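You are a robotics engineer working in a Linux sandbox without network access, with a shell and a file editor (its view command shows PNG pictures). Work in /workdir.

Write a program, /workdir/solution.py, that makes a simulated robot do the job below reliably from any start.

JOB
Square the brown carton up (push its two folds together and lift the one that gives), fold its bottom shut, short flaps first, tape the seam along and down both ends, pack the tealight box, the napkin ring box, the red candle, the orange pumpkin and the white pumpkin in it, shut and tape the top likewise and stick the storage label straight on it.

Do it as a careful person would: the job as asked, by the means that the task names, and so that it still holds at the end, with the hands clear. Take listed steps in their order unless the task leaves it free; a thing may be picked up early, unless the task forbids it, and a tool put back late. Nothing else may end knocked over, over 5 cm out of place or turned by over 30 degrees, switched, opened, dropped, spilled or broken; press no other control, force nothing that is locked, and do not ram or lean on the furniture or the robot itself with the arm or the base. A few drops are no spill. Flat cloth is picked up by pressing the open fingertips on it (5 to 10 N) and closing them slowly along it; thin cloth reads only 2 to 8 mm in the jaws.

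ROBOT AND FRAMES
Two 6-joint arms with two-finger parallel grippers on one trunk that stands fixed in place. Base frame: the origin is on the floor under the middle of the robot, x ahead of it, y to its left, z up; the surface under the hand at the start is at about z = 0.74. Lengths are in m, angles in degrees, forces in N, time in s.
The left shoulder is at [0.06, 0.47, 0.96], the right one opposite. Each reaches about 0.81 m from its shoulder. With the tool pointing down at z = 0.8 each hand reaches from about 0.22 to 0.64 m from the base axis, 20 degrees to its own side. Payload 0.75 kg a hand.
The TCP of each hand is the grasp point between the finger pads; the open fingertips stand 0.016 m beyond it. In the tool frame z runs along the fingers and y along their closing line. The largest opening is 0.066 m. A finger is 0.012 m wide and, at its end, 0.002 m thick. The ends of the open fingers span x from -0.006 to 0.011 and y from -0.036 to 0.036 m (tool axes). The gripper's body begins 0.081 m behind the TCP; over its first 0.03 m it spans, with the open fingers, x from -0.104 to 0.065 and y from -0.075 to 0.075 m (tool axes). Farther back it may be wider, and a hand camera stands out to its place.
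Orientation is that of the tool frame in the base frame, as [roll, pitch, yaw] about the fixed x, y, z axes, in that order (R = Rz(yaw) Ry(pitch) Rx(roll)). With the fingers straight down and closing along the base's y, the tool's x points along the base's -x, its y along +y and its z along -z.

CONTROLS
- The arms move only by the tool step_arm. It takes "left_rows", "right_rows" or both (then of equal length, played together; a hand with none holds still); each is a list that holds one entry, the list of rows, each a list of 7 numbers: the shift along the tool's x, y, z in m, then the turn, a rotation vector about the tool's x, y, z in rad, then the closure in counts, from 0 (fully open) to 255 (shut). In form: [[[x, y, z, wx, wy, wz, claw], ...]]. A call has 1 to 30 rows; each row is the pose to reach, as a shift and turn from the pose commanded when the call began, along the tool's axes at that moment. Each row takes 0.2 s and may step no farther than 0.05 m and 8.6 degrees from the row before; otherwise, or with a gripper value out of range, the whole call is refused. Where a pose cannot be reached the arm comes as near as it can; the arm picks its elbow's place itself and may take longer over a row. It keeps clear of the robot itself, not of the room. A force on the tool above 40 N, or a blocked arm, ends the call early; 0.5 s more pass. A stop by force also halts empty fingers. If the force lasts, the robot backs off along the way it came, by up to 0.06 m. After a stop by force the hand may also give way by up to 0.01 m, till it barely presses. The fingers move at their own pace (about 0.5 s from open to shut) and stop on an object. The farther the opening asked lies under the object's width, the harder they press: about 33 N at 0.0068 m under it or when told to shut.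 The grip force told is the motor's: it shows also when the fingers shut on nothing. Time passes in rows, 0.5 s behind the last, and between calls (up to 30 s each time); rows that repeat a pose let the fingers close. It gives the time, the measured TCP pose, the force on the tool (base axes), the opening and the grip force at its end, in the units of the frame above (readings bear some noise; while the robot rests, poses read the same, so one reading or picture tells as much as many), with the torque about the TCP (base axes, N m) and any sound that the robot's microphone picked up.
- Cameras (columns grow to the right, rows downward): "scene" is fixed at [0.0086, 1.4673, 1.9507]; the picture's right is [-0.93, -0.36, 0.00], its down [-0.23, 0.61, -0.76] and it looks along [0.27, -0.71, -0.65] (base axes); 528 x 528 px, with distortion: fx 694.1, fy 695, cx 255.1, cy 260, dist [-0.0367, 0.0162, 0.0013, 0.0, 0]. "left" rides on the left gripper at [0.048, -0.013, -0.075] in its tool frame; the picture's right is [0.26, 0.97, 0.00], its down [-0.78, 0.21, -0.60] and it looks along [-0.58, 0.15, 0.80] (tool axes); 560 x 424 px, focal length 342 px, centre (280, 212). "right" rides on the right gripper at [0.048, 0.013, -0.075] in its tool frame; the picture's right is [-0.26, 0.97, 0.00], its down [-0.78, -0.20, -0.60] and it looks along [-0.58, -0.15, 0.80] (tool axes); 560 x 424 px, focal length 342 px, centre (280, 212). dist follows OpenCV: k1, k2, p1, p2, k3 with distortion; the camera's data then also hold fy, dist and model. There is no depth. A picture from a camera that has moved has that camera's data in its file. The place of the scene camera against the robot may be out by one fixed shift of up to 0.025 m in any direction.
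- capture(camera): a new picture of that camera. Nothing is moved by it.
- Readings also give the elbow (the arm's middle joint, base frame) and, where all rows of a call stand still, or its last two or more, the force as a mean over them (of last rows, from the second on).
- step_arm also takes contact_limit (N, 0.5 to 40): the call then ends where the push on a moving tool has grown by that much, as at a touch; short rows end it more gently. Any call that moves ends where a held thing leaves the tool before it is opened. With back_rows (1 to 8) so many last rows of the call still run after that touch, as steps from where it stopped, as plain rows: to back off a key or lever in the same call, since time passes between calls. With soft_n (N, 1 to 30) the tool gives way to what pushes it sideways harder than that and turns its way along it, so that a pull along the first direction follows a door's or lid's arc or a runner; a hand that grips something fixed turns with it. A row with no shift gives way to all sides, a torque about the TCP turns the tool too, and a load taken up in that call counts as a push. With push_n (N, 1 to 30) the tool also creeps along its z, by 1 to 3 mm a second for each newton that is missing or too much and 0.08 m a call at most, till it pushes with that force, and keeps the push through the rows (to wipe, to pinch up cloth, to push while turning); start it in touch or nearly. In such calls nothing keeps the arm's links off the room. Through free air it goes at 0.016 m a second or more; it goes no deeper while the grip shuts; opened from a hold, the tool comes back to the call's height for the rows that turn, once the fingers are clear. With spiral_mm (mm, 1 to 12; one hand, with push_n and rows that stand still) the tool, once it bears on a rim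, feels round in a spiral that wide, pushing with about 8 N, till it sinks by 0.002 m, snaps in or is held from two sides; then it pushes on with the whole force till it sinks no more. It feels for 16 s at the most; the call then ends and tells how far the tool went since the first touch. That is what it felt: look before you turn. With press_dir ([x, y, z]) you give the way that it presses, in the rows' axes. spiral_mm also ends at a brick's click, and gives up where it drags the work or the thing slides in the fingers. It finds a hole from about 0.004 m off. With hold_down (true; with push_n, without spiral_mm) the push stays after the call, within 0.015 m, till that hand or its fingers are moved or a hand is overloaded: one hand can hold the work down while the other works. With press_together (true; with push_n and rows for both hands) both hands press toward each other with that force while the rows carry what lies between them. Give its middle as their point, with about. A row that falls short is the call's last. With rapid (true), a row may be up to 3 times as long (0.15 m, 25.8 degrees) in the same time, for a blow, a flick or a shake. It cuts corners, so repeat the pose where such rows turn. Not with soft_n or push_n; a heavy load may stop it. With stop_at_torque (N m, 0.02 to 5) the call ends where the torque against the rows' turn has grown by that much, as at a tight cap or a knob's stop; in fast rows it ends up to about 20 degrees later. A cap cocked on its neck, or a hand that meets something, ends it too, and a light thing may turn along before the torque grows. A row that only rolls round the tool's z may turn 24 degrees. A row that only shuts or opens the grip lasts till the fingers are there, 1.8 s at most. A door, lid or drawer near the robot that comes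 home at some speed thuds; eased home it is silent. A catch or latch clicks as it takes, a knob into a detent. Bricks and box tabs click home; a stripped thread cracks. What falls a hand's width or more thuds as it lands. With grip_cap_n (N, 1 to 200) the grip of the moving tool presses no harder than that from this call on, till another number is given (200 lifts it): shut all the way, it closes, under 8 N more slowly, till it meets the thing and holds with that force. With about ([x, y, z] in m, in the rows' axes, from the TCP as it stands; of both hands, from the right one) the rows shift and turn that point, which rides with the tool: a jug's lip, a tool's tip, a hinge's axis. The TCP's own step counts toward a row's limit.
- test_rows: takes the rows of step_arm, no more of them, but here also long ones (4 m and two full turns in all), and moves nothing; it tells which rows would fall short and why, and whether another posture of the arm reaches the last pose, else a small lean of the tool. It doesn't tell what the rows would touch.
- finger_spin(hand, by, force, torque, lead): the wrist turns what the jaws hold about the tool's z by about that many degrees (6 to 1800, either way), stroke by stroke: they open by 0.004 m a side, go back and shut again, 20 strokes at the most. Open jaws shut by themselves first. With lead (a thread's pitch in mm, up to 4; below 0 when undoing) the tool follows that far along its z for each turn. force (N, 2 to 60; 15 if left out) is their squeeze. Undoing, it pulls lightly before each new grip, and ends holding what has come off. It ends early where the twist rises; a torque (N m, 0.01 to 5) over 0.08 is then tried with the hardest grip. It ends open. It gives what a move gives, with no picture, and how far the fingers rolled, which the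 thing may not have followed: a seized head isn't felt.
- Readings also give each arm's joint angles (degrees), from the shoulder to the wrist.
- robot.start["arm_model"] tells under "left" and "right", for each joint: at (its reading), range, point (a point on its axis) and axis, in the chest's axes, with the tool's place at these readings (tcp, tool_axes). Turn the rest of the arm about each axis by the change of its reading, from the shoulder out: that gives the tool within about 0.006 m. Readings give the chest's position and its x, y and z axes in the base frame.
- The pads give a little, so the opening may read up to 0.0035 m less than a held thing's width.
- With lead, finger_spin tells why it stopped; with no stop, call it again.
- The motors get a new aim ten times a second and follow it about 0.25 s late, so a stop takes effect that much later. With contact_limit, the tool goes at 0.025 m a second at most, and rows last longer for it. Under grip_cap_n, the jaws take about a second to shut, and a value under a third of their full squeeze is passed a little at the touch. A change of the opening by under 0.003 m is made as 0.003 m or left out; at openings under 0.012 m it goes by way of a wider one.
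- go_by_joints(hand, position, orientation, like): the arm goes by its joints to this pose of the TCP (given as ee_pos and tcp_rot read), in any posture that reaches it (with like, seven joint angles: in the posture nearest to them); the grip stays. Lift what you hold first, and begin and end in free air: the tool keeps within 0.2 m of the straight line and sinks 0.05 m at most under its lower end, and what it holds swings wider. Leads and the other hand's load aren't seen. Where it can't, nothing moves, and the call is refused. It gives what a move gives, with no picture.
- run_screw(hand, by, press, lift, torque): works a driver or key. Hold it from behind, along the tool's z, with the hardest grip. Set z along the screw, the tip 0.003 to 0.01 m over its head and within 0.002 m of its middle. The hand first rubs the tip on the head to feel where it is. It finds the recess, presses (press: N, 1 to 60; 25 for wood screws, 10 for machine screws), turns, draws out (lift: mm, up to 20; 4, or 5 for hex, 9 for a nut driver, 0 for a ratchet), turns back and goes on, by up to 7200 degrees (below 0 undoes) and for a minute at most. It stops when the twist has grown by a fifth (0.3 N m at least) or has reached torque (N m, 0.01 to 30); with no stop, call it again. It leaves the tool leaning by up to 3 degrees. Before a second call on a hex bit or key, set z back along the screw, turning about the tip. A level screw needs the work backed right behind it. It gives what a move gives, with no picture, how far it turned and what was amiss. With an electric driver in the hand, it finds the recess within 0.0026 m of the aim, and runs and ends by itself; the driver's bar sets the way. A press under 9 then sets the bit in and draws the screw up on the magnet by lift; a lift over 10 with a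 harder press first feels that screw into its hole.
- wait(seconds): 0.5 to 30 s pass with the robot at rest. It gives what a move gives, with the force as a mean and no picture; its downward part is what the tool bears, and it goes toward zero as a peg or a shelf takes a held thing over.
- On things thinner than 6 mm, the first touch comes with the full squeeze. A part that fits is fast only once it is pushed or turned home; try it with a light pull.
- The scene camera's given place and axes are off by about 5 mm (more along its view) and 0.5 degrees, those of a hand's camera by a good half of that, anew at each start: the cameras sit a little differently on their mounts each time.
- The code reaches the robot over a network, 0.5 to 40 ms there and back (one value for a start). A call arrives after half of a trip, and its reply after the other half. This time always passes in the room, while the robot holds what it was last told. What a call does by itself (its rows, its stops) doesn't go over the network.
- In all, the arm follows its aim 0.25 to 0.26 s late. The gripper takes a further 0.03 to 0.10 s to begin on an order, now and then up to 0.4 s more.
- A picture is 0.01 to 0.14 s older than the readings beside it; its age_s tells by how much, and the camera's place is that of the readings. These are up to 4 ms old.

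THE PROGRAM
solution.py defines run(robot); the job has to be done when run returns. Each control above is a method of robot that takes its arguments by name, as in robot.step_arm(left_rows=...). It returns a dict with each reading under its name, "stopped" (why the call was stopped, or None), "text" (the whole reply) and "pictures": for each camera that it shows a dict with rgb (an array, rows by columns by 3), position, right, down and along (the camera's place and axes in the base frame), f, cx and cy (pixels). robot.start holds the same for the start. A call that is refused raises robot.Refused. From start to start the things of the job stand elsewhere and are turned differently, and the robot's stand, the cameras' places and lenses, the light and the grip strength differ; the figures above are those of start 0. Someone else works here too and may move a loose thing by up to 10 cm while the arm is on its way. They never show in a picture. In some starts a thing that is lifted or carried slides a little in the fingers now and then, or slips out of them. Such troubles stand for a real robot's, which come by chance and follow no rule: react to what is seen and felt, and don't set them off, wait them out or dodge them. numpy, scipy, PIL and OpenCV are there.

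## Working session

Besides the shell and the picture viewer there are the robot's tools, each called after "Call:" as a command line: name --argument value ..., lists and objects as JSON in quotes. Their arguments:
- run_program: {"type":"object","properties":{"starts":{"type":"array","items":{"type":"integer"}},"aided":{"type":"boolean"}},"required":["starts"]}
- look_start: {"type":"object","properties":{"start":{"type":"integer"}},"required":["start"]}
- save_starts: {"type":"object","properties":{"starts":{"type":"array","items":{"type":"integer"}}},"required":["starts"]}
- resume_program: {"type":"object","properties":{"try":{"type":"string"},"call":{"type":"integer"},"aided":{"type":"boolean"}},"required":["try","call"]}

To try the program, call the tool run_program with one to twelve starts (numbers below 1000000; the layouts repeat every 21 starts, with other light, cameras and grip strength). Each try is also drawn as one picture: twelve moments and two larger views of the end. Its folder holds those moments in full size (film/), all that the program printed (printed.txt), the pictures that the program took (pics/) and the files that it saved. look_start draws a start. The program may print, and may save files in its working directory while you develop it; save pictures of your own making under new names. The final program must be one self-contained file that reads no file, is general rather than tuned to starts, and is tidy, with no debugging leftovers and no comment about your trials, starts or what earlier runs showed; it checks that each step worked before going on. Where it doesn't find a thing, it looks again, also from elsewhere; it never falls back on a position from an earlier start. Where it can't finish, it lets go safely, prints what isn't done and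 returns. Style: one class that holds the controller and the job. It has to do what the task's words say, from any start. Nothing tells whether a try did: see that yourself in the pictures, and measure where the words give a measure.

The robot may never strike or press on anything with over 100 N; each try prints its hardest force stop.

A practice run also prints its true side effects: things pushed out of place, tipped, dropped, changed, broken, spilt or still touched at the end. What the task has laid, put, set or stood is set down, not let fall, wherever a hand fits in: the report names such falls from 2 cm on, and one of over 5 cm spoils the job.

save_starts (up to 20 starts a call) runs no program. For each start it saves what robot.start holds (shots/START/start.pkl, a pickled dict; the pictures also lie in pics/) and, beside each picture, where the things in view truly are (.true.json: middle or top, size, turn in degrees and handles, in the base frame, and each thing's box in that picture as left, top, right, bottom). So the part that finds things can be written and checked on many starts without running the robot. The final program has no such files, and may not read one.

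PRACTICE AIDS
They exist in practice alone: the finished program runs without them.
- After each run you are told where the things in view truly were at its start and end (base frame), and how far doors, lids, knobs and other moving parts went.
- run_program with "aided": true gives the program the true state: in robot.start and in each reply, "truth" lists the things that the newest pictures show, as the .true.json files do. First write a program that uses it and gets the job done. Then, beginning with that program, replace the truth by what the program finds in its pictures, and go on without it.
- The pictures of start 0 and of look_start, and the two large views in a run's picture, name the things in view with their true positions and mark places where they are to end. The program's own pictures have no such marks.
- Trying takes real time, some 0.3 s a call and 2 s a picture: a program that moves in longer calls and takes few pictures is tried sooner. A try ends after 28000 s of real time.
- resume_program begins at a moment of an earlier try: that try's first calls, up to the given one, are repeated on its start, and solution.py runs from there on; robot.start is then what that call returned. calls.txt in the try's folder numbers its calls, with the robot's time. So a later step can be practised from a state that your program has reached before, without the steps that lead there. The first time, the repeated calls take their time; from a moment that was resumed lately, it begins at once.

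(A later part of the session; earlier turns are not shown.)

Call:
run_program --starts '[110,111,112,113,114,115,116,117,118,119]' --aided true

```text
start 110: the program ran to its end; ended at 1695 s after 916 calls; force stops 0; side effects: none; picture: runs/128_start110/film.png
truly, at the start (base frame, m): brown carton middle [0.45, -0.015, 0.742], turned -90.0 degrees; tealight box middle [0.5, 0.196, 0.758], turned 86.0 degrees; brown carton inside top [0.4, -0.015, 0.828], turned -90.0 degrees; napkin ring box middle [0.525, 0.389, 0.76], turned -142.0 degrees; red candle middle [0.638, 0.074, 0.761], turned 149.0 degrees; orange pumpkin middle [0.412, 0.186, 0.762], turned -51.0 degrees; white pumpkin middle [0.377, 0.388, 0.762], turned 151.0 degrees; storage label middle [0.675, -0.44, 0.815], turned -90.0 degrees; brown carton front bottom flap middle [0.351, -0.015, 0.742], turned to 0.0 degrees (shut 90.0, open 0.0); brown carton left bottom flap middle [0.355, 0.02, 0.749], turned to 0.0 degrees (shut 90.0, open 0.0); brown carton back bottom flap middle [0.351, -0.185, 0.752], turned to 0.0 degrees (shut 90.0, open 0.0); brown carton left wall middle [0.45, 0.02, 0.749], turned to 2.0 degrees (shut 90.0, open 0.0); brown carton back wall middle [0.45, -0.185, 0.752], turned to 178.0 degrees (shut 90.0, open 0.0); brown carton front top flap middle [0.549, -0.015, 0.742], turned to 0.0 degrees (shut 90.0, open 0.0); brown carton left top flap middle [0.545, 0.02, 0.749], turned to 0.0 degrees (shut 90.0, open 0.0); brown carton back top flap middle [0.549, -0.185, 0.752], turned to 0.0 degrees (shut 90.0, open 0.0)
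truly, at the end (base frame, m): brown carton middle [0.436, 0.027, 0.797], turned -56.0 degrees; napkin ring box middle [0.358, -0.099, 0.767], turned 124.0 degrees; storage label middle [0.675, -0.44, 0.815], turned -90.0 degrees; red tape gun middle [0.421, -0.459, 0.769], turned 9.0 degrees; brown carton back top flap middle [0.296, -0.075, 0.896], turned to 0.3 degrees (shut 90.0, open 0.0); brown carton right top flap middle [0.409, -0.091, 0.856], turned to 80.9 degrees (shut 90.0, open 0.0); brown carton right wall middle [0.434, -0.125, 0.797], turned to 87.8 degrees (shut 90.0, open 0.0); brown carton left top flap middle [0.32, 0.047, 0.871], turned to 59.6 degrees (shut 90.0, open 0.0); brown carton back wall middle [0.296, -0.075, 0.797], turned to 92.2 degrees (shut 90.0, open 0.0); brown carton left wall middle [0.298, 0.077, 0.797], turned to 87.8 degrees (shut 90.0, open 0.0); brown carton front top flap middle [0.436, 0.027, 0.896], turned to 0.3 degrees (shut 90.0, open 0.0)
truly, parts that move: brown carton front bottom flap turns from 90 (shut) to 0 (open) degrees: 0 at the start, 0 to 90.3 on the way, 90 at the end; brown carton left bottom flap turns from 90 (shut) to 0 (open) degrees: 0 at the start, 0 to 127.9 on the way, 89.7 at the end; brown carton back bottom flap turns from 90 (shut) to 0 (open) degrees: 0 at the start, -0.3 to 90.3 on the way, 90.2 at the end; brown carton left wall turns from 90 (shut) to 0 (open) degrees: 2 at the start, 2 to 134.4 on the way, 87.8 at the end; brown carton back wall turns from 90 (shut) to 0 (open) degrees: 178 at the start, 45.6 to 178 on the way, 92.2 at the end; brown carton front top flap turns from 90 (shut) to 0 (open) degrees: 0 at the start, 0 to 2.1 on the way, 0.3 at the end; brown carton left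 top flap turns from 90 (shut) to 0 (open) degrees: 0 at the start, 0 to 100 on the way, 59.6 at the end; brown carton back top flap turns from 90 (shut) to 0 (open) degrees: 0 at the start, -2.5 to 1.2 on the way, 0.3 at the end
Not done: fold the top's short flaps; fold the top's long flaps; tape the top; lay the label on; press the label on; bring the hands clear.

start 111: the program ran to its end; ended at 2120 s after 1246 calls; force stops 0; side effects: none; picture: runs/128_start111/film.png
truly, at the start (base frame, m): brown carton middle [0.419, 0.028, 0.742], turned -88.0 degrees; tealight box middle [0.494, 0.504, 0.758], turned -179.0 degrees; brown carton inside top [0.369, 0.026, 0.828], turned -88.0 degrees; napkin ring box middle [0.692, 0.147, 0.76], turned -78.0 degrees; red candle middle [0.472, 0.336, 0.761], turned -9.0 degrees; orange pumpkin middle [0.325, 0.465, 0.762], turned -76.0 degrees; white pumpkin middle [0.338, 0.261, 0.762], turned 51.0 degrees; storage label middle [0.675, -0.34, 0.815], turned -90.0 degrees; brown carton front bottom flap middle [0.32, 0.024, 0.742], turned to 0.0 degrees (shut 90.0, open 0.0); brown carton left bottom flap middle [0.322, 0.059, 0.749], turned to 0.0 degrees (shut 90.0, open 0.0); brown carton back bottom flap middle [0.326, -0.146, 0.752], turned to 0.0 degrees (shut 90.0, open 0.0); brown carton left wall middle [0.417, 0.063, 0.749], turned to 2.0 degrees (shut 90.0, open 0.0); brown carton back wall middle [0.425, -0.142, 0.752], turned to 178.0 degrees (shut 90.0, open 0.0); brown carton front top flap middle [0.517, 0.032, 0.742], turned to 0.0 degrees (shut 90.0, open 0.0); brown carton left top flap middle [0.512, 0.067, 0.749], turned to 0.0 degrees (shut 90.0, open 0.0); brown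 carton back top flap middle [0.524, -0.138, 0.752], turned to 0.0 degrees (shut 90.0, open 0.0)
truly, at the end (base frame, m): brown carton middle [0.318, -0.094, 0.797], turned 127.0 degrees; storage label middle [0.419, -0.012, 0.855], turned 36.0 degrees; red tape gun middle [0.424, -0.358, 0.769], turned 10.0 degrees; brown carton left top flap middle [0.432, -0.104, 0.849], turned to 90.0 degrees (shut 90.0, open 0.0); brown carton left wall middle [0.459, -0.138, 0.797], turned to 87.8 degrees (shut 90.0, open 0.0); brown carton front top flap middle [0.353, -0.069, 0.853], turned to 90.3 degrees (shut 90.0, open 0.0)
truly, parts that move: brown carton front bottom flap turns from 90 (shut) to 0 (open) degrees: 0 at the start, 0 to 90.3 on the way, 90 at the end; brown carton left bottom flap turns from 90 (shut) to 0 (open) degrees: 0 at the start, 0 to 129 on the way, 89.7 at the end; brown carton back bottom flap turns from 90 (shut) to 0 (open) degrees: 0 at the start, 0 to 90.3 on the way, 90 at the end; brown carton left wall turns from 90 (shut) to 0 (open) degrees: 2 at the start, 2 to 135 on the way, 87.8 at the end; brown carton back wall turns from 90 (shut) to 0 (open) degrees: 178 at the start, 45 to 178 on the way, 92.2 at the end; brown carton front top flap turns from 90 (shut) to 0 (open) degrees: 0 at the start, 0 to 90.3 on the way, 90.3 at the end; brown carton left top flap turns from 90 (shut) to 0 (open) degrees: 0 at the start, 0 to 125.9 on the way, 90 at the end; brown carton back top flap turns from 90 (shut) to 0 (open) degrees: 0 at the start, -2.5 to 90.3 on the way, 90.3 at the end
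Not done: lay the label on; press the label on; bring the hands clear.

start 112: the program ran to its end; ended at 1368 s after 817 calls; force stops 0; side effects: none; picture: runs/128_start112/film.png
truly, at the start (base frame, m): brown carton middle [0.5, -0.038, 0.742], turned -82.0 degrees; tealight box middle [0.554, 0.301, 0.758], turned -136.0 degrees; brown carton inside top [0.451, -0.045, 0.828], turned -82.0 degrees; napkin ring box middle [0.495, 0.424, 0.76], turned 149.0 degrees; red candle middle [0.499, 0.146, 0.761], turned 87.0 degrees; orange pumpkin middle [0.358, 0.21, 0.762], turned -171.0 degrees; white pumpkin middle [0.374, 0.293, 0.762], turned -177.0 degrees; storage label middle [0.689, -0.444, 0.815], turned -126.0 degrees; brown carton front bottom flap middle [0.402, -0.052, 0.742], turned to 0.0 degrees (shut 90.0, open 0.0); brown carton back bottom flap middle [0.427, -0.22, 0.752], turned to 0.0 degrees (shut 90.0, open 0.0); brown carton left bottom flap middle [0.401, -0.017, 0.749], turned to 0.0 degrees (shut 90.0, open 0.0); brown carton back wall middle [0.525, -0.206, 0.752], turned to 178.0 degrees (shut 90.0, open 0.0); brown carton left wall middle [0.495, -0.003, 0.749], turned to 2.0 degrees (shut 90.0, open 0.0); brown carton left top flap middle [0.589, 0.011, 0.749], turned to 0.0 degrees (shut 90.0, open 0.0); brown carton front top flap middle [0.598, -0.023, 0.742], turned to 0.0 degrees (shut 90.0, open 0.0); brown carton back top flap middle [0.623, -0.192, 0.752], turned to 0.0 degrees (shut 90.0, open 0.0)
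truly, at the end (base frame, m): brown carton middle [0.449, 0.022, 0.797], turned -52.0 degrees; storage label middle [0.413, -0.006, 0.855], turned 38.0 degrees; red tape gun middle [0.428, -0.454, 0.769], turned 5.0 degrees; brown carton right top flap middle [0.429, -0.094, 0.849], turned to 90.0 degrees (shut 90.0, open 0.0); brown carton right wall middle [0.456, -0.128, 0.797], turned to 89.6 degrees (shut 90.0, open 0.0); brown carton back top flap middle [0.347, -0.059, 0.853], turned to 90.2 degrees (shut 90.0, open 0.0); brown carton back wall middle [0.313, -0.086, 0.797], turned to 90.4 degrees (shut 90.0, open 0.0); brown carton left top flap middle [0.332, 0.03, 0.849], turned to 90.0 degrees (shut 90.0, open 0.0); brown carton left wall middle [0.305, 0.064, 0.797], turned to 89.6 degrees (shut 90.0, open 0.0)
truly, parts that move: brown carton front bottom flap turns from 90 (shut) to 0 (open) degrees: 0 at the start, 0 to 90.3 on the way, 90 at the end; brown carton back bottom flap turns from 90 (shut) to 0 (open) degrees: 0 at the start, 0 to 90.3 on the way, 90 at the end; brown carton left bottom flap turns from 90 (shut) to 0 (open) degrees: 0 at the start, -0.3 to 131.5 on the way, 89.7 at the end; brown carton back wall turns from 90 (shut) to 0 (open) degrees: 178 at the start, 45 to 178 on the way, 90.4 at the end; brown carton left wall turns from 90 (shut) to 0 (open) degrees: 2 at the start, 2 to 135 on the way, 89.6 at the end; brown carton left top flap turns from 90 (shut) to 0 (open) degrees: 0 at the start, -0.3 to 131.2 on the way, 90 at the end; brown carton front top flap turns from 90 (shut) to 0 (open) degrees: 0 at the start, 0 to 90.3 on the way, 90.3 at the end; brown carton back top flap turns from 90 (shut) to 0 (open) degrees: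 0 at the start, -2.5 to 90.3 on the way, 90.2 at the end
The carton is packed, taped and labelled.

start 113: the program ran to its end; ended at 1389 s after 828 calls; force stops 0; side effects: none; picture: runs/128_start113/film.png
truly, at the start (base frame, m): tealight box middle [0.321, 0.159, 0.758], turned -178.0 degrees; brown carton inside top [0.449, -0.052, 0.828], turned -92.0 degrees; napkin ring box middle [0.411, 0.26, 0.76], turned -88.0 degrees; red candle middle [0.46, 0.365, 0.761], turned -110.0 degrees; orange pumpkin middle [0.515, 0.259, 0.762], turned 2.0 degrees; white pumpkin middle [0.437, 0.158, 0.762], turned -142.0 degrees; storage label middle [0.682, -0.48, 0.815], turned -76.0 degrees; brown carton front bottom flap middle [0.4, -0.05, 0.742], turned to 0.0 degrees (shut 90.0, open 0.0); brown carton left bottom flap middle [0.405, -0.015, 0.749], turned to 0.0 degrees (shut 90.0, open 0.0); brown carton back bottom flap middle [0.394, -0.22, 0.752], turned to 0.0 degrees (shut 90.0, open 0.0); brown carton right bottom flap middle [0.397, -0.255, 0.745], turned to -0.0 degrees (shut 90.0, open 0.0); brown carton left wall middle [0.5, -0.018, 0.749], turned to 2.0 degrees (shut 90.0, open 0.0); brown carton back wall middle [0.493, -0.223, 0.752], turned to 178.0 degrees (shut 90.0, open 0.0)
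truly, at the end (base frame, m): brown carton middle [0.424, 0.001, 0.797], turned -54.0 degrees; storage label middle [0.387, -0.024, 0.855], turned 35.0 degrees; red tape gun middle [0.42, -0.426, 0.769], turned 22.0 degrees; brown carton right top flap middle [0.399, -0.113, 0.849], turned to 90.0 degrees (shut 90.0, open 0.0); brown carton right wall middle [0.424, -0.148, 0.797], turned to 90.1 degrees (shut 90.0, open 0.0); brown carton back top flap middle [0.317, -0.074, 0.853], turned to 90.1 degrees (shut 90.0, open 0.0); brown carton back wall middle [0.282, -0.099, 0.797], turned to 89.9 degrees (shut 90.0, open 0.0); brown carton front top flap middle [0.389, -0.024, 0.853], turned to 90.3 degrees (shut 90.0, open 0.0)
truly, parts that move: brown carton front bottom flap turns from 90 (shut) to 0 (open) degrees: 0 at the start, 0 to 90.3 on the way, 90 at the end; brown carton left bottom flap turns from 90 (shut) to 0 (open) degrees: 0 at the start, 0 to 128.1 on the way, 89.7 at the end; brown carton back bottom flap turns from 90 (shut) to 0 (open) degrees: 0 at the start, -0.3 to 90.3 on the way, 90 at the end; brown carton right bottom flap turns from 90 (shut) to 0 (open) degrees: -0 at the start, -0 to 124.9 on the way, 89.7 at the end; brown carton left wall turns from 90 (shut) to 0 (open) degrees: 2 at the start, 2 to 135 on the way, 90.1 at the end; brown carton back wall turns from 90 (shut) to 0 (open) degrees: 178 at the start, 45 to 178 on the way, 89.9 at the end; brown carton right top flap turns from 90 (shut) to 0 (open) degrees: -0 at the start, -0 to 123.9 on the way, 90 at the end; brown carton back top flap turns from 90 (shut) to 0 (open) degrees: 0 at the start, -2.5 to 90.3 on the way, 90.1 at the end
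The carton is packed, taped and labelled.

start 114: the program ran to its end; ended at 1445 s after 854 calls; force stops 0; side effects: none; picture: runs/128_start114/film.png
truly, at the start (base frame, m): brown carton middle [0.483, 0.013, 0.742], turned -107.0 degrees; tealight box middle [0.65, 0.206, 0.758], turned -112.0 degrees; brown carton inside top [0.436, 0.028, 0.828], turned -107.0 degrees; napkin ring box middle [0.55, 0.242, 0.76], turned 53.0 degrees; red candle middle [0.406, 0.246, 0.761], turned -6.0 degrees; orange pumpkin middle [0.355, 0.376, 0.762], turned -130.0 degrees; white pumpkin middle [0.32, 0.218, 0.762], turned 137.0 degrees; storage label middle [0.669, -0.451, 0.815], turned -117.0 degrees; brown carton back bottom flap middle [0.338, -0.12, 0.752], turned to 0.0 degrees (shut 90.0, open 0.0); brown carton left bottom flap middle [0.403, 0.075, 0.749], turned to 0.0 degrees (shut 90.0, open 0.0); brown carton front bottom flap middle [0.389, 0.042, 0.742], turned to 0.0 degrees (shut 90.0, open 0.0); brown carton back wall middle [0.433, -0.149, 0.752], turned to 178.0 degrees (shut 90.0, open 0.0); brown carton left wall middle [0.493, 0.047, 0.749], turned to 2.0 degrees (shut 90.0, open 0.0); brown carton back top flap middle [0.527, -0.178, 0.752], turned to 0.0 degrees (shut 90.0, open 0.0); brown carton front top flap middle [0.577, -0.016, 0.742], turned to 0.0 degrees (shut 90.0, open 0.0); brown carton left top flap middle [0.584, 0.019, 0.749], turned to 0.0 degrees (shut 90.0, open 0.0)
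truly, at the end (base frame, m): brown carton middle [0.448, 0.021, 0.797], turned -52.0 degrees; storage label middle [0.415, -0.004, 0.855], turned 38.0 degrees; red tape gun middle [0.419, -0.42, 0.769], turned 9.0 degrees; brown carton right top flap middle [0.429, -0.095, 0.849], turned to 90.0 degrees (shut 90.0, open 0.0); brown carton right wall middle [0.456, -0.129, 0.797], turned to 89.7 degrees (shut 90.0, open 0.0); brown carton back top flap middle [0.346, -0.06, 0.853], turned to 90.1 degrees (shut 90.0, open 0.0); brown carton back wall middle [0.313, -0.087, 0.797], turned to 90.3 degrees (shut 90.0, open 0.0); brown carton left top flap middle [0.332, 0.029, 0.849], turned to 90.0 degrees (shut 90.0, open 0.0); brown carton left wall middle [0.305, 0.063, 0.797], turned to 89.7 degrees (shut 90.0, open 0.0)
truly, parts that move: brown carton back bottom flap turns from 90 (shut) to 0 (open) degrees: 0 at the start, -0.1 to 90.3 on the way, 90 at the end; brown carton left bottom flap turns from 90 (shut) to 0 (open) degrees: 0 at the start, 0 to 122.8 on the way, 89.7 at the end; brown carton front bottom flap turns from 90 (shut) to 0 (open) degrees: 0 at the start, 0 to 90.3 on the way, 90 at the end; brown carton back wall turns from 90 (shut) to 0 (open) degrees: 178 at the start, 45 to 178 on the way, 90.3 at the end; brown carton left wall turns from 90 (shut) to 0 (open) degrees: 2 at the start, 2 to 135 on the way, 89.7 at the end; brown carton back top flap turns from 90 (shut) to 0 (open) degrees: 0 at the start, -2.4 to 90.3 on the way, 90.1 at the end; brown carton front top flap turns from 90 (shut) to 0 (open) degrees: 0 at the start, 0 to 90.3 on the way, 90.3 at the end; brown carton left top flap turns from 90 (shut) to 0 (open) degrees: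 0 at the start, 0 to 129.5 on the way, 90 at the end
The carton is packed, taped and labelled.

start 115: the program ran to its end; ended at 1327 s after 771 calls; force stops 0; side effects: none; picture: runs/128_start115/film.png
truly, at the start (base frame, m): brown carton middle [0.403, 0.0, 0.742], turned -77.0 degrees; tealight box middle [0.553, 0.243, 0.758], turned -178.0 degrees; brown carton inside top [0.355, -0.011, 0.828], turned -77.0 degrees; napkin ring box middle [0.443, 0.306, 0.76], turned -58.0 degrees; red candle middle [0.569, 0.336, 0.761], turned 131.0 degrees; orange pumpkin middle [0.606, 0.121, 0.762], turned -98.0 degrees; white pumpkin middle [0.291, 0.288, 0.762], turned 126.0 degrees; storage label middle [0.71, -0.354, 0.815], turned -64.0 degrees; brown carton left bottom flap middle [0.303, 0.013, 0.749], turned to 0.0 degrees (shut 90.0, open 0.0); brown carton front bottom flap middle [0.307, -0.022, 0.742], turned to 0.0 degrees (shut 90.0, open 0.0); brown carton back bottom flap middle [0.345, -0.188, 0.752], turned to 0.0 degrees (shut 90.0, open 0.0); brown carton left wall middle [0.395, 0.034, 0.749], turned to 2.0 degrees (shut 90.0, open 0.0); brown carton right bottom flap middle [0.356, -0.221, 0.745], turned to -0.0 degrees (shut 90.0, open 0.0); brown carton back wall middle [0.441, -0.166, 0.752], turned to 178.0 degrees (shut 90.0, open 0.0); brown carton right wall middle [0.449, -0.2, 0.745], turned to 2.0 degrees (shut 90.0, open 0.0); brown carton left top flap middle [0.488, 0.055, 0.749], turned to 0.0 degrees (shut 90.0, open 0.0)
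truly, at the end (base frame, m): brown carton middle [0.438, 0.011, 0.797], turned -52.0 degrees; storage label middle [0.404, -0.017, 0.855], turned 38.0 degrees; red tape gun middle [0.414, -0.423, 0.769], turned 2.0 degrees; brown carton right top flap middle [0.418, -0.105, 0.849], turned to 90.0 degrees (shut 90.0, open 0.0); brown carton right wall middle [0.444, -0.139, 0.797], turned to 89.9 degrees (shut 90.0, open 0.0); brown carton back top flap middle [0.335, -0.069, 0.853], turned to 90.2 degrees (shut 90.0, open 0.0); brown carton back wall middle [0.301, -0.096, 0.797], turned to 90.1 degrees (shut 90.0, open 0.0)
truly, parts that move: brown carton left bottom flap turns from 90 (shut) to 0 (open) degrees: 0 at the start, 0 to 123.3 on the way, 89.7 at the end; brown carton front bottom flap turns from 90 (shut) to 0 (open) degrees: 0 at the start, 0 to 90.3 on the way, 90 at the end; brown carton back bottom flap turns from 90 (shut) to 0 (open) degrees: 0 at the start, -0.6 to 90.3 on the way, 90 at the end; brown carton left wall turns from 90 (shut) to 0 (open) degrees: 2 at the start, 2 to 135 on the way, 89.9 at the end; brown carton right bottom flap turns from 90 (shut) to 0 (open) degrees: -0 at the start, -0 to 128.3 on the way, 89.7 at the end; brown carton back wall turns from 90 (shut) to 0 (open) degrees: 178 at the start, 45 to 178 on the way, 90.1 at the end; brown carton right wall turns from 90 (shut) to 0 (open) degrees: 2 at the start, 2 to 135 on the way, 89.9 at the end; brown carton left top flap turns from 90 (shut) to 0 (open) degrees: 0 at the start, 0 to 127.9 on the way, 90 at the end
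The carton is packed, taped and labelled.

start 116: the program ran to its end; ended at 1403 s after 843 calls; force stops 0; side effects: none; picture: runs/128_start116/film.png
truly, at the start (base frame, m): brown carton middle [0.408, 0.003, 0.742], turned -84.0 degrees; tealight box middle [0.656, 0.138, 0.758], turned 88.0 degrees; brown carton inside top [0.359, -0.003, 0.828], turned -84.0 degrees; napkin ring box middle [0.544, 0.237, 0.76], turned 60.0 degrees; red candle middle [0.441, 0.316, 0.761], turned -170.0 degrees; orange pumpkin middle [0.374, 0.186, 0.762], turned -168.0 degrees; white pumpkin middle [0.324, 0.282, 0.762], turned 1.0 degrees; storage label middle [0.658, -0.342, 0.815], turned -89.0 degrees; brown carton front bottom flap middle [0.31, -0.008, 0.742], turned to 0.0 degrees (shut 90.0, open 0.0); brown carton left bottom flap middle [0.31, 0.027, 0.749], turned to 0.0 degrees (shut 90.0, open 0.0); brown carton left wall middle [0.405, 0.037, 0.749], turned to 2.0 degrees (shut 90.0, open 0.0); brown carton back bottom flap middle [0.328, -0.177, 0.752], turned to 0.0 degrees (shut 90.0, open 0.0); brown carton back wall middle [0.426, -0.166, 0.752], turned to 178.0 degrees (shut 90.0, open 0.0); brown carton left top flap middle [0.499, 0.048, 0.749], turned to 0.0 degrees (shut 90.0, open 0.0); brown carton front top flap middle [0.507, 0.013, 0.742], turned to 0.0 degrees (shut 90.0, open 0.0); brown carton back top flap middle [0.525, -0.156, 0.752], turned to 0.0 degrees (shut 90.0, open 0.0)
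truly, at the end (base frame, m): brown carton middle [0.443, 0.02, 0.797], turned -52.0 degrees; storage label middle [0.408, -0.006, 0.855], turned 38.0 degrees; red tape gun middle [0.416, -0.378, 0.769], turned 15.0 degrees; brown carton right top flap middle [0.423, -0.097, 0.849], turned to 90.0 degrees (shut 90.0, open 0.0); brown carton right wall middle [0.45, -0.131, 0.797], turned to 89.4 degrees (shut 90.0, open 0.0); brown carton back top flap middle [0.341, -0.062, 0.853], turned to 90.1 degrees (shut 90.0, open 0.0); brown carton back wall middle [0.307, -0.088, 0.797], turned to 90.6 degrees (shut 90.0, open 0.0); brown carton left top flap middle [0.327, 0.028, 0.849], turned to 90.0 degrees (shut 90.0, open 0.0)
truly, parts that move: brown carton front bottom flap turns from 90 (shut) to 0 (open) degrees: 0 at the start, 0 to 90.3 on the way, 90 at the end; brown carton left bottom flap turns from 90 (shut) to 0 (open) degrees: 0 at the start, 0 to 130.6 on the way, 89.7 at the end; brown carton left wall turns from 90 (shut) to 0 (open) degrees: 2 at the start, 2 to 135 on the way, 89.4 at the end; brown carton back bottom flap turns from 90 (shut) to 0 (open) degrees: 0 at the start, -0.6 to 90.3 on the way, 90 at the end; brown carton back wall turns from 90 (shut) to 0 (open) degrees: 178 at the start, 45 to 178 on the way, 90.6 at the end; brown carton left top flap turns from 90 (shut) to 0 (open) degrees: 0 at the start, 0 to 131.9 on the way, 90 at the end; brown carton front top flap turns from 90 (shut) to 0 (open) degrees: 0 at the start, -0.1 to 90.3 on the way, 90.3 at the end; brown carton back top flap turns from 90 (shut) to 0 (open) degrees: 0 at the start, -2.5 to 90.3 on the way, 90.1 at the end
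The carton is packed, taped and labelled.

start 117: the program ran to its end; ended at 1475 s after 855 calls; force stops 0; side effects: none; picture: runs/128_start117/film.png
truly, at the start (base frame, m): brown carton middle [0.382, -0.047, 0.742], turned -89.0 degrees; tealight box middle [0.538, 0.394, 0.758], turned -141.0 degrees; brown carton inside top [0.332, -0.048, 0.828], turned -89.0 degrees; napkin ring box middle [0.443, 0.178, 0.76], turned 45.0 degrees; red candle middle [0.516, 0.282, 0.761], turned -59.0 degrees; orange pumpkin middle [0.676, 0.152, 0.762], turned -144.0 degrees; white pumpkin middle [0.359, 0.427, 0.762], turned 52.0 degrees; storage label middle [0.692, -0.413, 0.815], turned -81.0 degrees; brown carton left wall middle [0.381, -0.012, 0.749], turned to 2.0 degrees (shut 90.0, open 0.0); brown carton left bottom flap middle [0.286, -0.014, 0.749], turned to 0.0 degrees (shut 90.0, open 0.0); brown carton front bottom flap middle [0.283, -0.049, 0.742], turned to 0.0 degrees (shut 90.0, open 0.0); brown carton back wall middle [0.386, -0.216, 0.752], turned to 178.0 degrees (shut 90.0, open 0.0); brown carton back bottom flap middle [0.287, -0.219, 0.752], turned to 0.0 degrees (shut 90.0, open 0.0); brown carton left top flap middle [0.476, -0.009, 0.749], turned to 0.0 degrees (shut 90.0, open 0.0); brown carton front top flap middle [0.481, -0.044, 0.742], turned to 0.0 degrees (shut 90.0, open 0.0); brown carton right wall middle [0.386, -0.252, 0.745], turned to 2.0 degrees (shut 90.0, open 0.0)
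truly, at the end (base frame, m): brown carton middle [0.433, 0.019, 0.797], turned -52.0 degrees; storage label middle [0.401, -0.009, 0.855], turned 37.0 degrees; red tape gun middle [0.429, -0.506, 0.769], turned 2.0 degrees; brown carton right top flap middle [0.413, -0.1, 0.849], turned to 90.0 degrees (shut 90.0, open 0.0); brown carton right wall middle [0.44, -0.133, 0.797], turned to 87.7 degrees (shut 90.0, open 0.0); brown carton back top flap middle [0.333, -0.066, 0.853], turned to 90.1 degrees (shut 90.0, open 0.0); brown carton back wall middle [0.299, -0.092, 0.797], turned to 92.3 degrees (shut 90.0, open 0.0); brown carton left top flap middle [0.319, 0.027, 0.849], turned to 90.0 degrees (shut 90.0, open 0.0); brown carton left wall middle [0.292, 0.06, 0.797], turned to 87.7 degrees (shut 90.0, open 0.0)
truly, parts that move: brown carton left wall turns from 90 (shut) to 0 (open) degrees: 2 at the start, 2 to 133.5 on the way, 87.7 at the end; brown carton left bottom flap turns from 90 (shut) to 0 (open) degrees: 0 at the start, 0 to 124.8 on the way, 89.7 at the end; brown carton front bottom flap turns from 90 (shut) to 0 (open) degrees: 0 at the start, -0.4 to 90.3 on the way, 90 at the end; brown carton back wall turns from 90 (shut) to 0 (open) degrees: 178 at the start, 46.5 to 178 on the way, 92.3 at the end; brown carton back bottom flap turns from 90 (shut) to 0 (open) degrees: 0 at the start, -0.8 to 90.3 on the way, 90 at the end; brown carton left top flap turns from 90 (shut) to 0 (open) degrees: 0 at the start, 0 to 127.4 on the way, 90 at the end; brown carton front top flap turns from 90 (shut) to 0 (open) degrees: 0 at the start, -0.4 to 90.3 on the way, 90.3 at the end; brown carton right wall turns from 90 (shut) to 0 (open) degrees: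 2 at the start, 2 to 133.5 on the way, 87.7 at the end
The carton is packed, taped and labelled.

start 118: the program ran to its end; ended at 1353 s after 790 calls; force stops 0; side effects: none; picture: runs/128_start118/film.png
truly, at the start (base frame, m): brown carton middle [0.391, 0.14, 0.742], turned -94.0 degrees; tealight box middle [0.391, 0.502, 0.758], turned -53.0 degrees; brown carton inside top [0.342, 0.143, 0.828], turned -94.0 degrees; napkin ring box middle [0.628, 0.128, 0.76], turned 115.0 degrees; red candle middle [0.603, 0.229, 0.761], turned -4.0 degrees; orange pumpkin middle [0.509, 0.358, 0.762], turned 2.0 degrees; white pumpkin middle [0.293, 0.501, 0.762], turned -118.0 degrees; storage label middle [0.649, -0.373, 0.815], turned -125.0 degrees; brown carton back wall middle [0.379, -0.03, 0.752], turned to 178.0 degrees (shut 90.0, open 0.0); brown carton back bottom flap middle [0.281, -0.023, 0.752], turned to 0.0 degrees (shut 90.0, open 0.0); brown carton back top flap middle [0.478, -0.037, 0.752], turned to 0.0 degrees (shut 90.0, open 0.0); brown carton front bottom flap middle [0.293, 0.147, 0.742], turned to 0.0 degrees (shut 90.0, open 0.0); brown carton left wall middle [0.394, 0.175, 0.749], turned to 2.0 degrees (shut 90.0, open 0.0); brown carton left bottom flap middle [0.299, 0.181, 0.749], turned to 0.0 degrees (shut 90.0, open 0.0); brown carton front top flap middle [0.49, 0.133, 0.742], turned to 0.0 degrees (shut 90.0, open 0.0); brown carton left top flap middle [0.488, 0.168, 0.749], turned to 0.0 degrees (shut 90.0, open 0.0)
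truly, at the end (base frame, m): brown carton middle [0.432, 0.017, 0.797], turned -52.0 degrees; storage label middle [0.399, -0.012, 0.855], turned 38.0 degrees; red tape gun middle [0.397, -0.348, 0.769], turned 28.0 degrees; brown carton right top flap middle [0.414, -0.102, 0.849], turned to 90.0 degrees (shut 90.0, open 0.0); brown carton right wall middle [0.442, -0.135, 0.797], turned to 87.8 degrees (shut 90.0, open 0.0); brown carton back top flap middle [0.334, -0.069, 0.853], turned to 90.2 degrees (shut 90.0, open 0.0); brown carton back wall middle [0.3, -0.096, 0.797], turned to 92.2 degrees (shut 90.0, open 0.0); label feeder middle [0.67, -0.388, 0.777], turned -125.0 degrees
truly, parts that move: brown carton back wall turns from 90 (shut) to 0 (open) degrees: 178 at the start, 45.4 to 178 on the way, 92.2 at the end; brown carton back bottom flap turns from 90 (shut) to 0 (open) degrees: 0 at the start, -0.1 to 90.3 on the way, 90 at the end; brown carton back top flap turns from 90 (shut) to 0 (open) degrees: 0 at the start, -2.5 to 90.3 on the way, 90.2 at the end; brown carton front bottom flap turns from 90 (shut) to 0 (open) degrees: 0 at the start, 0 to 90.3 on the way, 90 at the end; brown carton left wall turns from 90 (shut) to 0 (open) degrees: 2 at the start, 2 to 134.6 on the way, 87.8 at the end; brown carton left bottom flap turns from 90 (shut) to 0 (open) degrees: 0 at the start, 0 to 129.9 on the way, 89.7 at the end; brown carton front top flap turns from 90 (shut) to 0 (open) degrees: 0 at the start, 0 to 90.3 on the way, 90.3 at the end; brown carton left top flap turns from 90 (shut) to 0 (open) degrees: 0 at the start, 0 to 130.8 on the way, 90 at the end
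The carton is packed, taped and labelled.

start 119: the program ran to its end; ended at 1368 s after 828 calls; force stops 0; side effects: none; picture: runs/128_start119/film.png
truly, at the start (base frame, m): brown carton middle [0.402, 0.058, 0.742], turned -82.0 degrees; tealight box middle [0.469, 0.409, 0.758], turned -164.0 degrees; brown carton inside top [0.353, 0.052, 0.828], turned -82.0 degrees; napkin ring box middle [0.606, 0.21, 0.76], turned 94.0 degrees; red candle middle [0.72, 0.197, 0.761], turned 51.0 degrees; orange pumpkin middle [0.444, 0.285, 0.762], turned 29.0 degrees; white pumpkin middle [0.631, 0.329, 0.762], turned 18.0 degrees; storage label middle [0.667, -0.313, 0.815], turned -110.0 degrees; brown carton back bottom flap middle [0.326, -0.123, 0.752], turned to 0.0 degrees (shut 90.0, open 0.0); brown carton back wall middle [0.424, -0.11, 0.752], turned to 178.0 degrees (shut 90.0, open 0.0); brown carton front bottom flap middle [0.304, 0.045, 0.742], turned to 0.0 degrees (shut 90.0, open 0.0); brown carton left bottom flap middle [0.303, 0.081, 0.749], turned to 0.0 degrees (shut 90.0, open 0.0); brown carton left wall middle [0.397, 0.093, 0.749], turned to 2.0 degrees (shut 90.0, open 0.0); brown carton back top flap middle [0.522, -0.097, 0.752], turned to 0.0 degrees (shut 90.0, open 0.0); brown carton front top flap middle [0.5, 0.071, 0.742], turned to 0.0 degrees (shut 90.0, open 0.0); brown carton left top flap middle [0.491, 0.106, 0.749], turned to 0.0 degrees (shut 90.0, open 0.0)
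truly, at the end (base frame, m): brown carton middle [0.448, 0.023, 0.797], turned -51.0 degrees; storage label middle [0.415, -0.007, 0.855], turned 38.0 degrees; red tape gun middle [0.402, -0.386, 0.769], turned 10.0 degrees; brown carton right top flap middle [0.43, -0.095, 0.849], turned to 90.0 degrees (shut 90.0, open 0.0); brown carton right wall middle [0.458, -0.128, 0.797], turned to 88.5 degrees (shut 90.0, open 0.0); brown carton back top flap middle [0.349, -0.062, 0.853], turned to 90.2 degrees (shut 90.0, open 0.0); brown carton back wall middle [0.315, -0.089, 0.797], turned to 91.5 degrees (shut 90.0, open 0.0); brown carton left top flap middle [0.333, 0.029, 0.849], turned to 90.0 degrees (shut 90.0, open 0.0); brown carton left wall middle [0.306, 0.062, 0.797], turned to 88.5 degrees (shut 90.0, open 0.0)
truly, parts that move: brown carton back bottom flap turns from 90 (shut) to 0 (open) degrees: 0 at the start, 0 to 90.3 on the way, 90 at the end; brown carton back wall turns from 90 (shut) to 0 (open) degrees: 178 at the start, 45.8 to 178 on the way, 91.5 at the end; brown carton front bottom flap turns from 90 (shut) to 0 (open) degrees: 0 at the start, 0 to 90.3 on the way, 90 at the end; brown carton left bottom flap turns from 90 (shut) to 0 (open) degrees: 0 at the start, 0 to 130.9 on the way, 89.7 at the end; brown carton left wall turns from 90 (shut) to 0 (open) degrees: 2 at the start, 2 to 134.2 on the way, 88.5 at the end; brown carton back top flap turns from 90 (shut) to 0 (open) degrees: 0 at the start, -2.5 to 90.3 on the way, 90.2 at the end; brown carton front top flap turns from 90 (shut) to 0 (open) degrees: 0 at the start, 0 to 90.3 on the way, 90.3 at the end; brown carton left top flap turns from 90 (shut) to 0 (open)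 degrees: 0 at the start, 0 to 131.6 on the way, 90 at the end
The carton is packed, taped and labelled.
```

```bash
cd /workdir; cp dev/final_122.py solution.py; grep -H "TROUBLE\|stopped in" runs/128_start*/log.txt | sed 's/runs.128_start//; s/.log.txt//' | cut -c1-250
```

```text
110:[541] !! step_arm stopped in row 1 (left hand): the held thing left the tool; the commanded pose is now the measured one []
110:[543 906s] TROUBLE 1 pack_white a move fell short: stopped in row 1 (left hand): the held thing left the tool; the commanded pose is now the measured one @ pack:2428 put_in:2433 begin:872 travel:817 swing:645 play:585
110:[571] !! step_arm stopped in row 4 (left hand): the held thing left the tool; the commanded pose is now the measured one []
110:[573 966s] TROUBLE 2 pack_white a move fell short: stopped in row 4 (left hand): the held thing left the tool; the commanded pose is now the measured one @ pack:2424 move:634 play:585
110:[655 1112s] TROUBLE 3 fold_short_flaps2 the short flaps do not stay down @ fold_short_flaps:1743
110:[689 1178s] TROUBLE 4 fold_short_flaps2 the short flaps do not stay down @ fold_short_flaps:1743
110:[724 1259s] TROUBLE 5 fold_short_flaps2 the short flaps do not stay down @ fold_short_flaps:1743
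110:[761 1343s] TROUBLE 6 fold_short_flaps2 the short flaps do not stay down @ fold_short_flaps:1743
110:[798 1425s] TROUBLE 7 fold_short_flaps2 the short flaps do not stay down @ fold_short_flaps:1743
110:[834 1509s] TROUBLE 8 fold_short_flaps2 the short flaps do not stay down @ fold_short_flaps:1743
110:[870 1591s] TROUBLE 9 fold_short_flaps2 the short flaps do not stay down @ fold_short_flaps:1743
110:[906 1672s] TROUBLE 10 fold_short_flaps2 the short flaps do not stay down @ fold_short_flaps:1743
111:[775 1295s] TROUBLE 1 seal2 the tape does not cover the seam and both ends @ seal:2596 check_tape:2172
111:[967] !! step_arm stopped in row 4 (right hand): the held thing left the tool; the commanded pose is now the measured one []
111:[969 1610s] TROUBLE 2 lay_label a move fell short: stopped in row 4 (right hand): the held thing left the tool; the commanded pose is now the measured one @ lay_label:2552 dab:2515 move:634 play:585
111:[992 1651s] TROUBLE 3 lay_label the label is not in the hand @ lay_label:2545
111:[1051 1750s] TROUBLE 4 lay_label the label is not in the hand @ lay_label:2545
111:[1086 1818s] TROUBLE 5 lay_label the label is not in the hand @ lay_label:2545
111:[1120 1886s] TROUBLE 6 lay_label the label is not in the hand @ lay_label:2545
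111:[1158 1957s] TROUBLE 7 lay_label the label is not in the hand @ lay_label:2545
111:[1197 2030s] TROUBLE 8 lay_label the label is not in the hand @ lay_label:2545
111:[1235 2102s] TROUBLE 9 lay_label the label is not in the hand @ lay_label:2545
117:[767 1310s] TROUBLE 1 lay_label the carton is not where it was @ lay_label:2548 ready_to_dab:2520 check_carton:1366
117:[796 1370s] TROUBLE 2 lay_label the carton is not where it was @ lay_label:2548 ready_to_dab:2520 check_carton:1366
```

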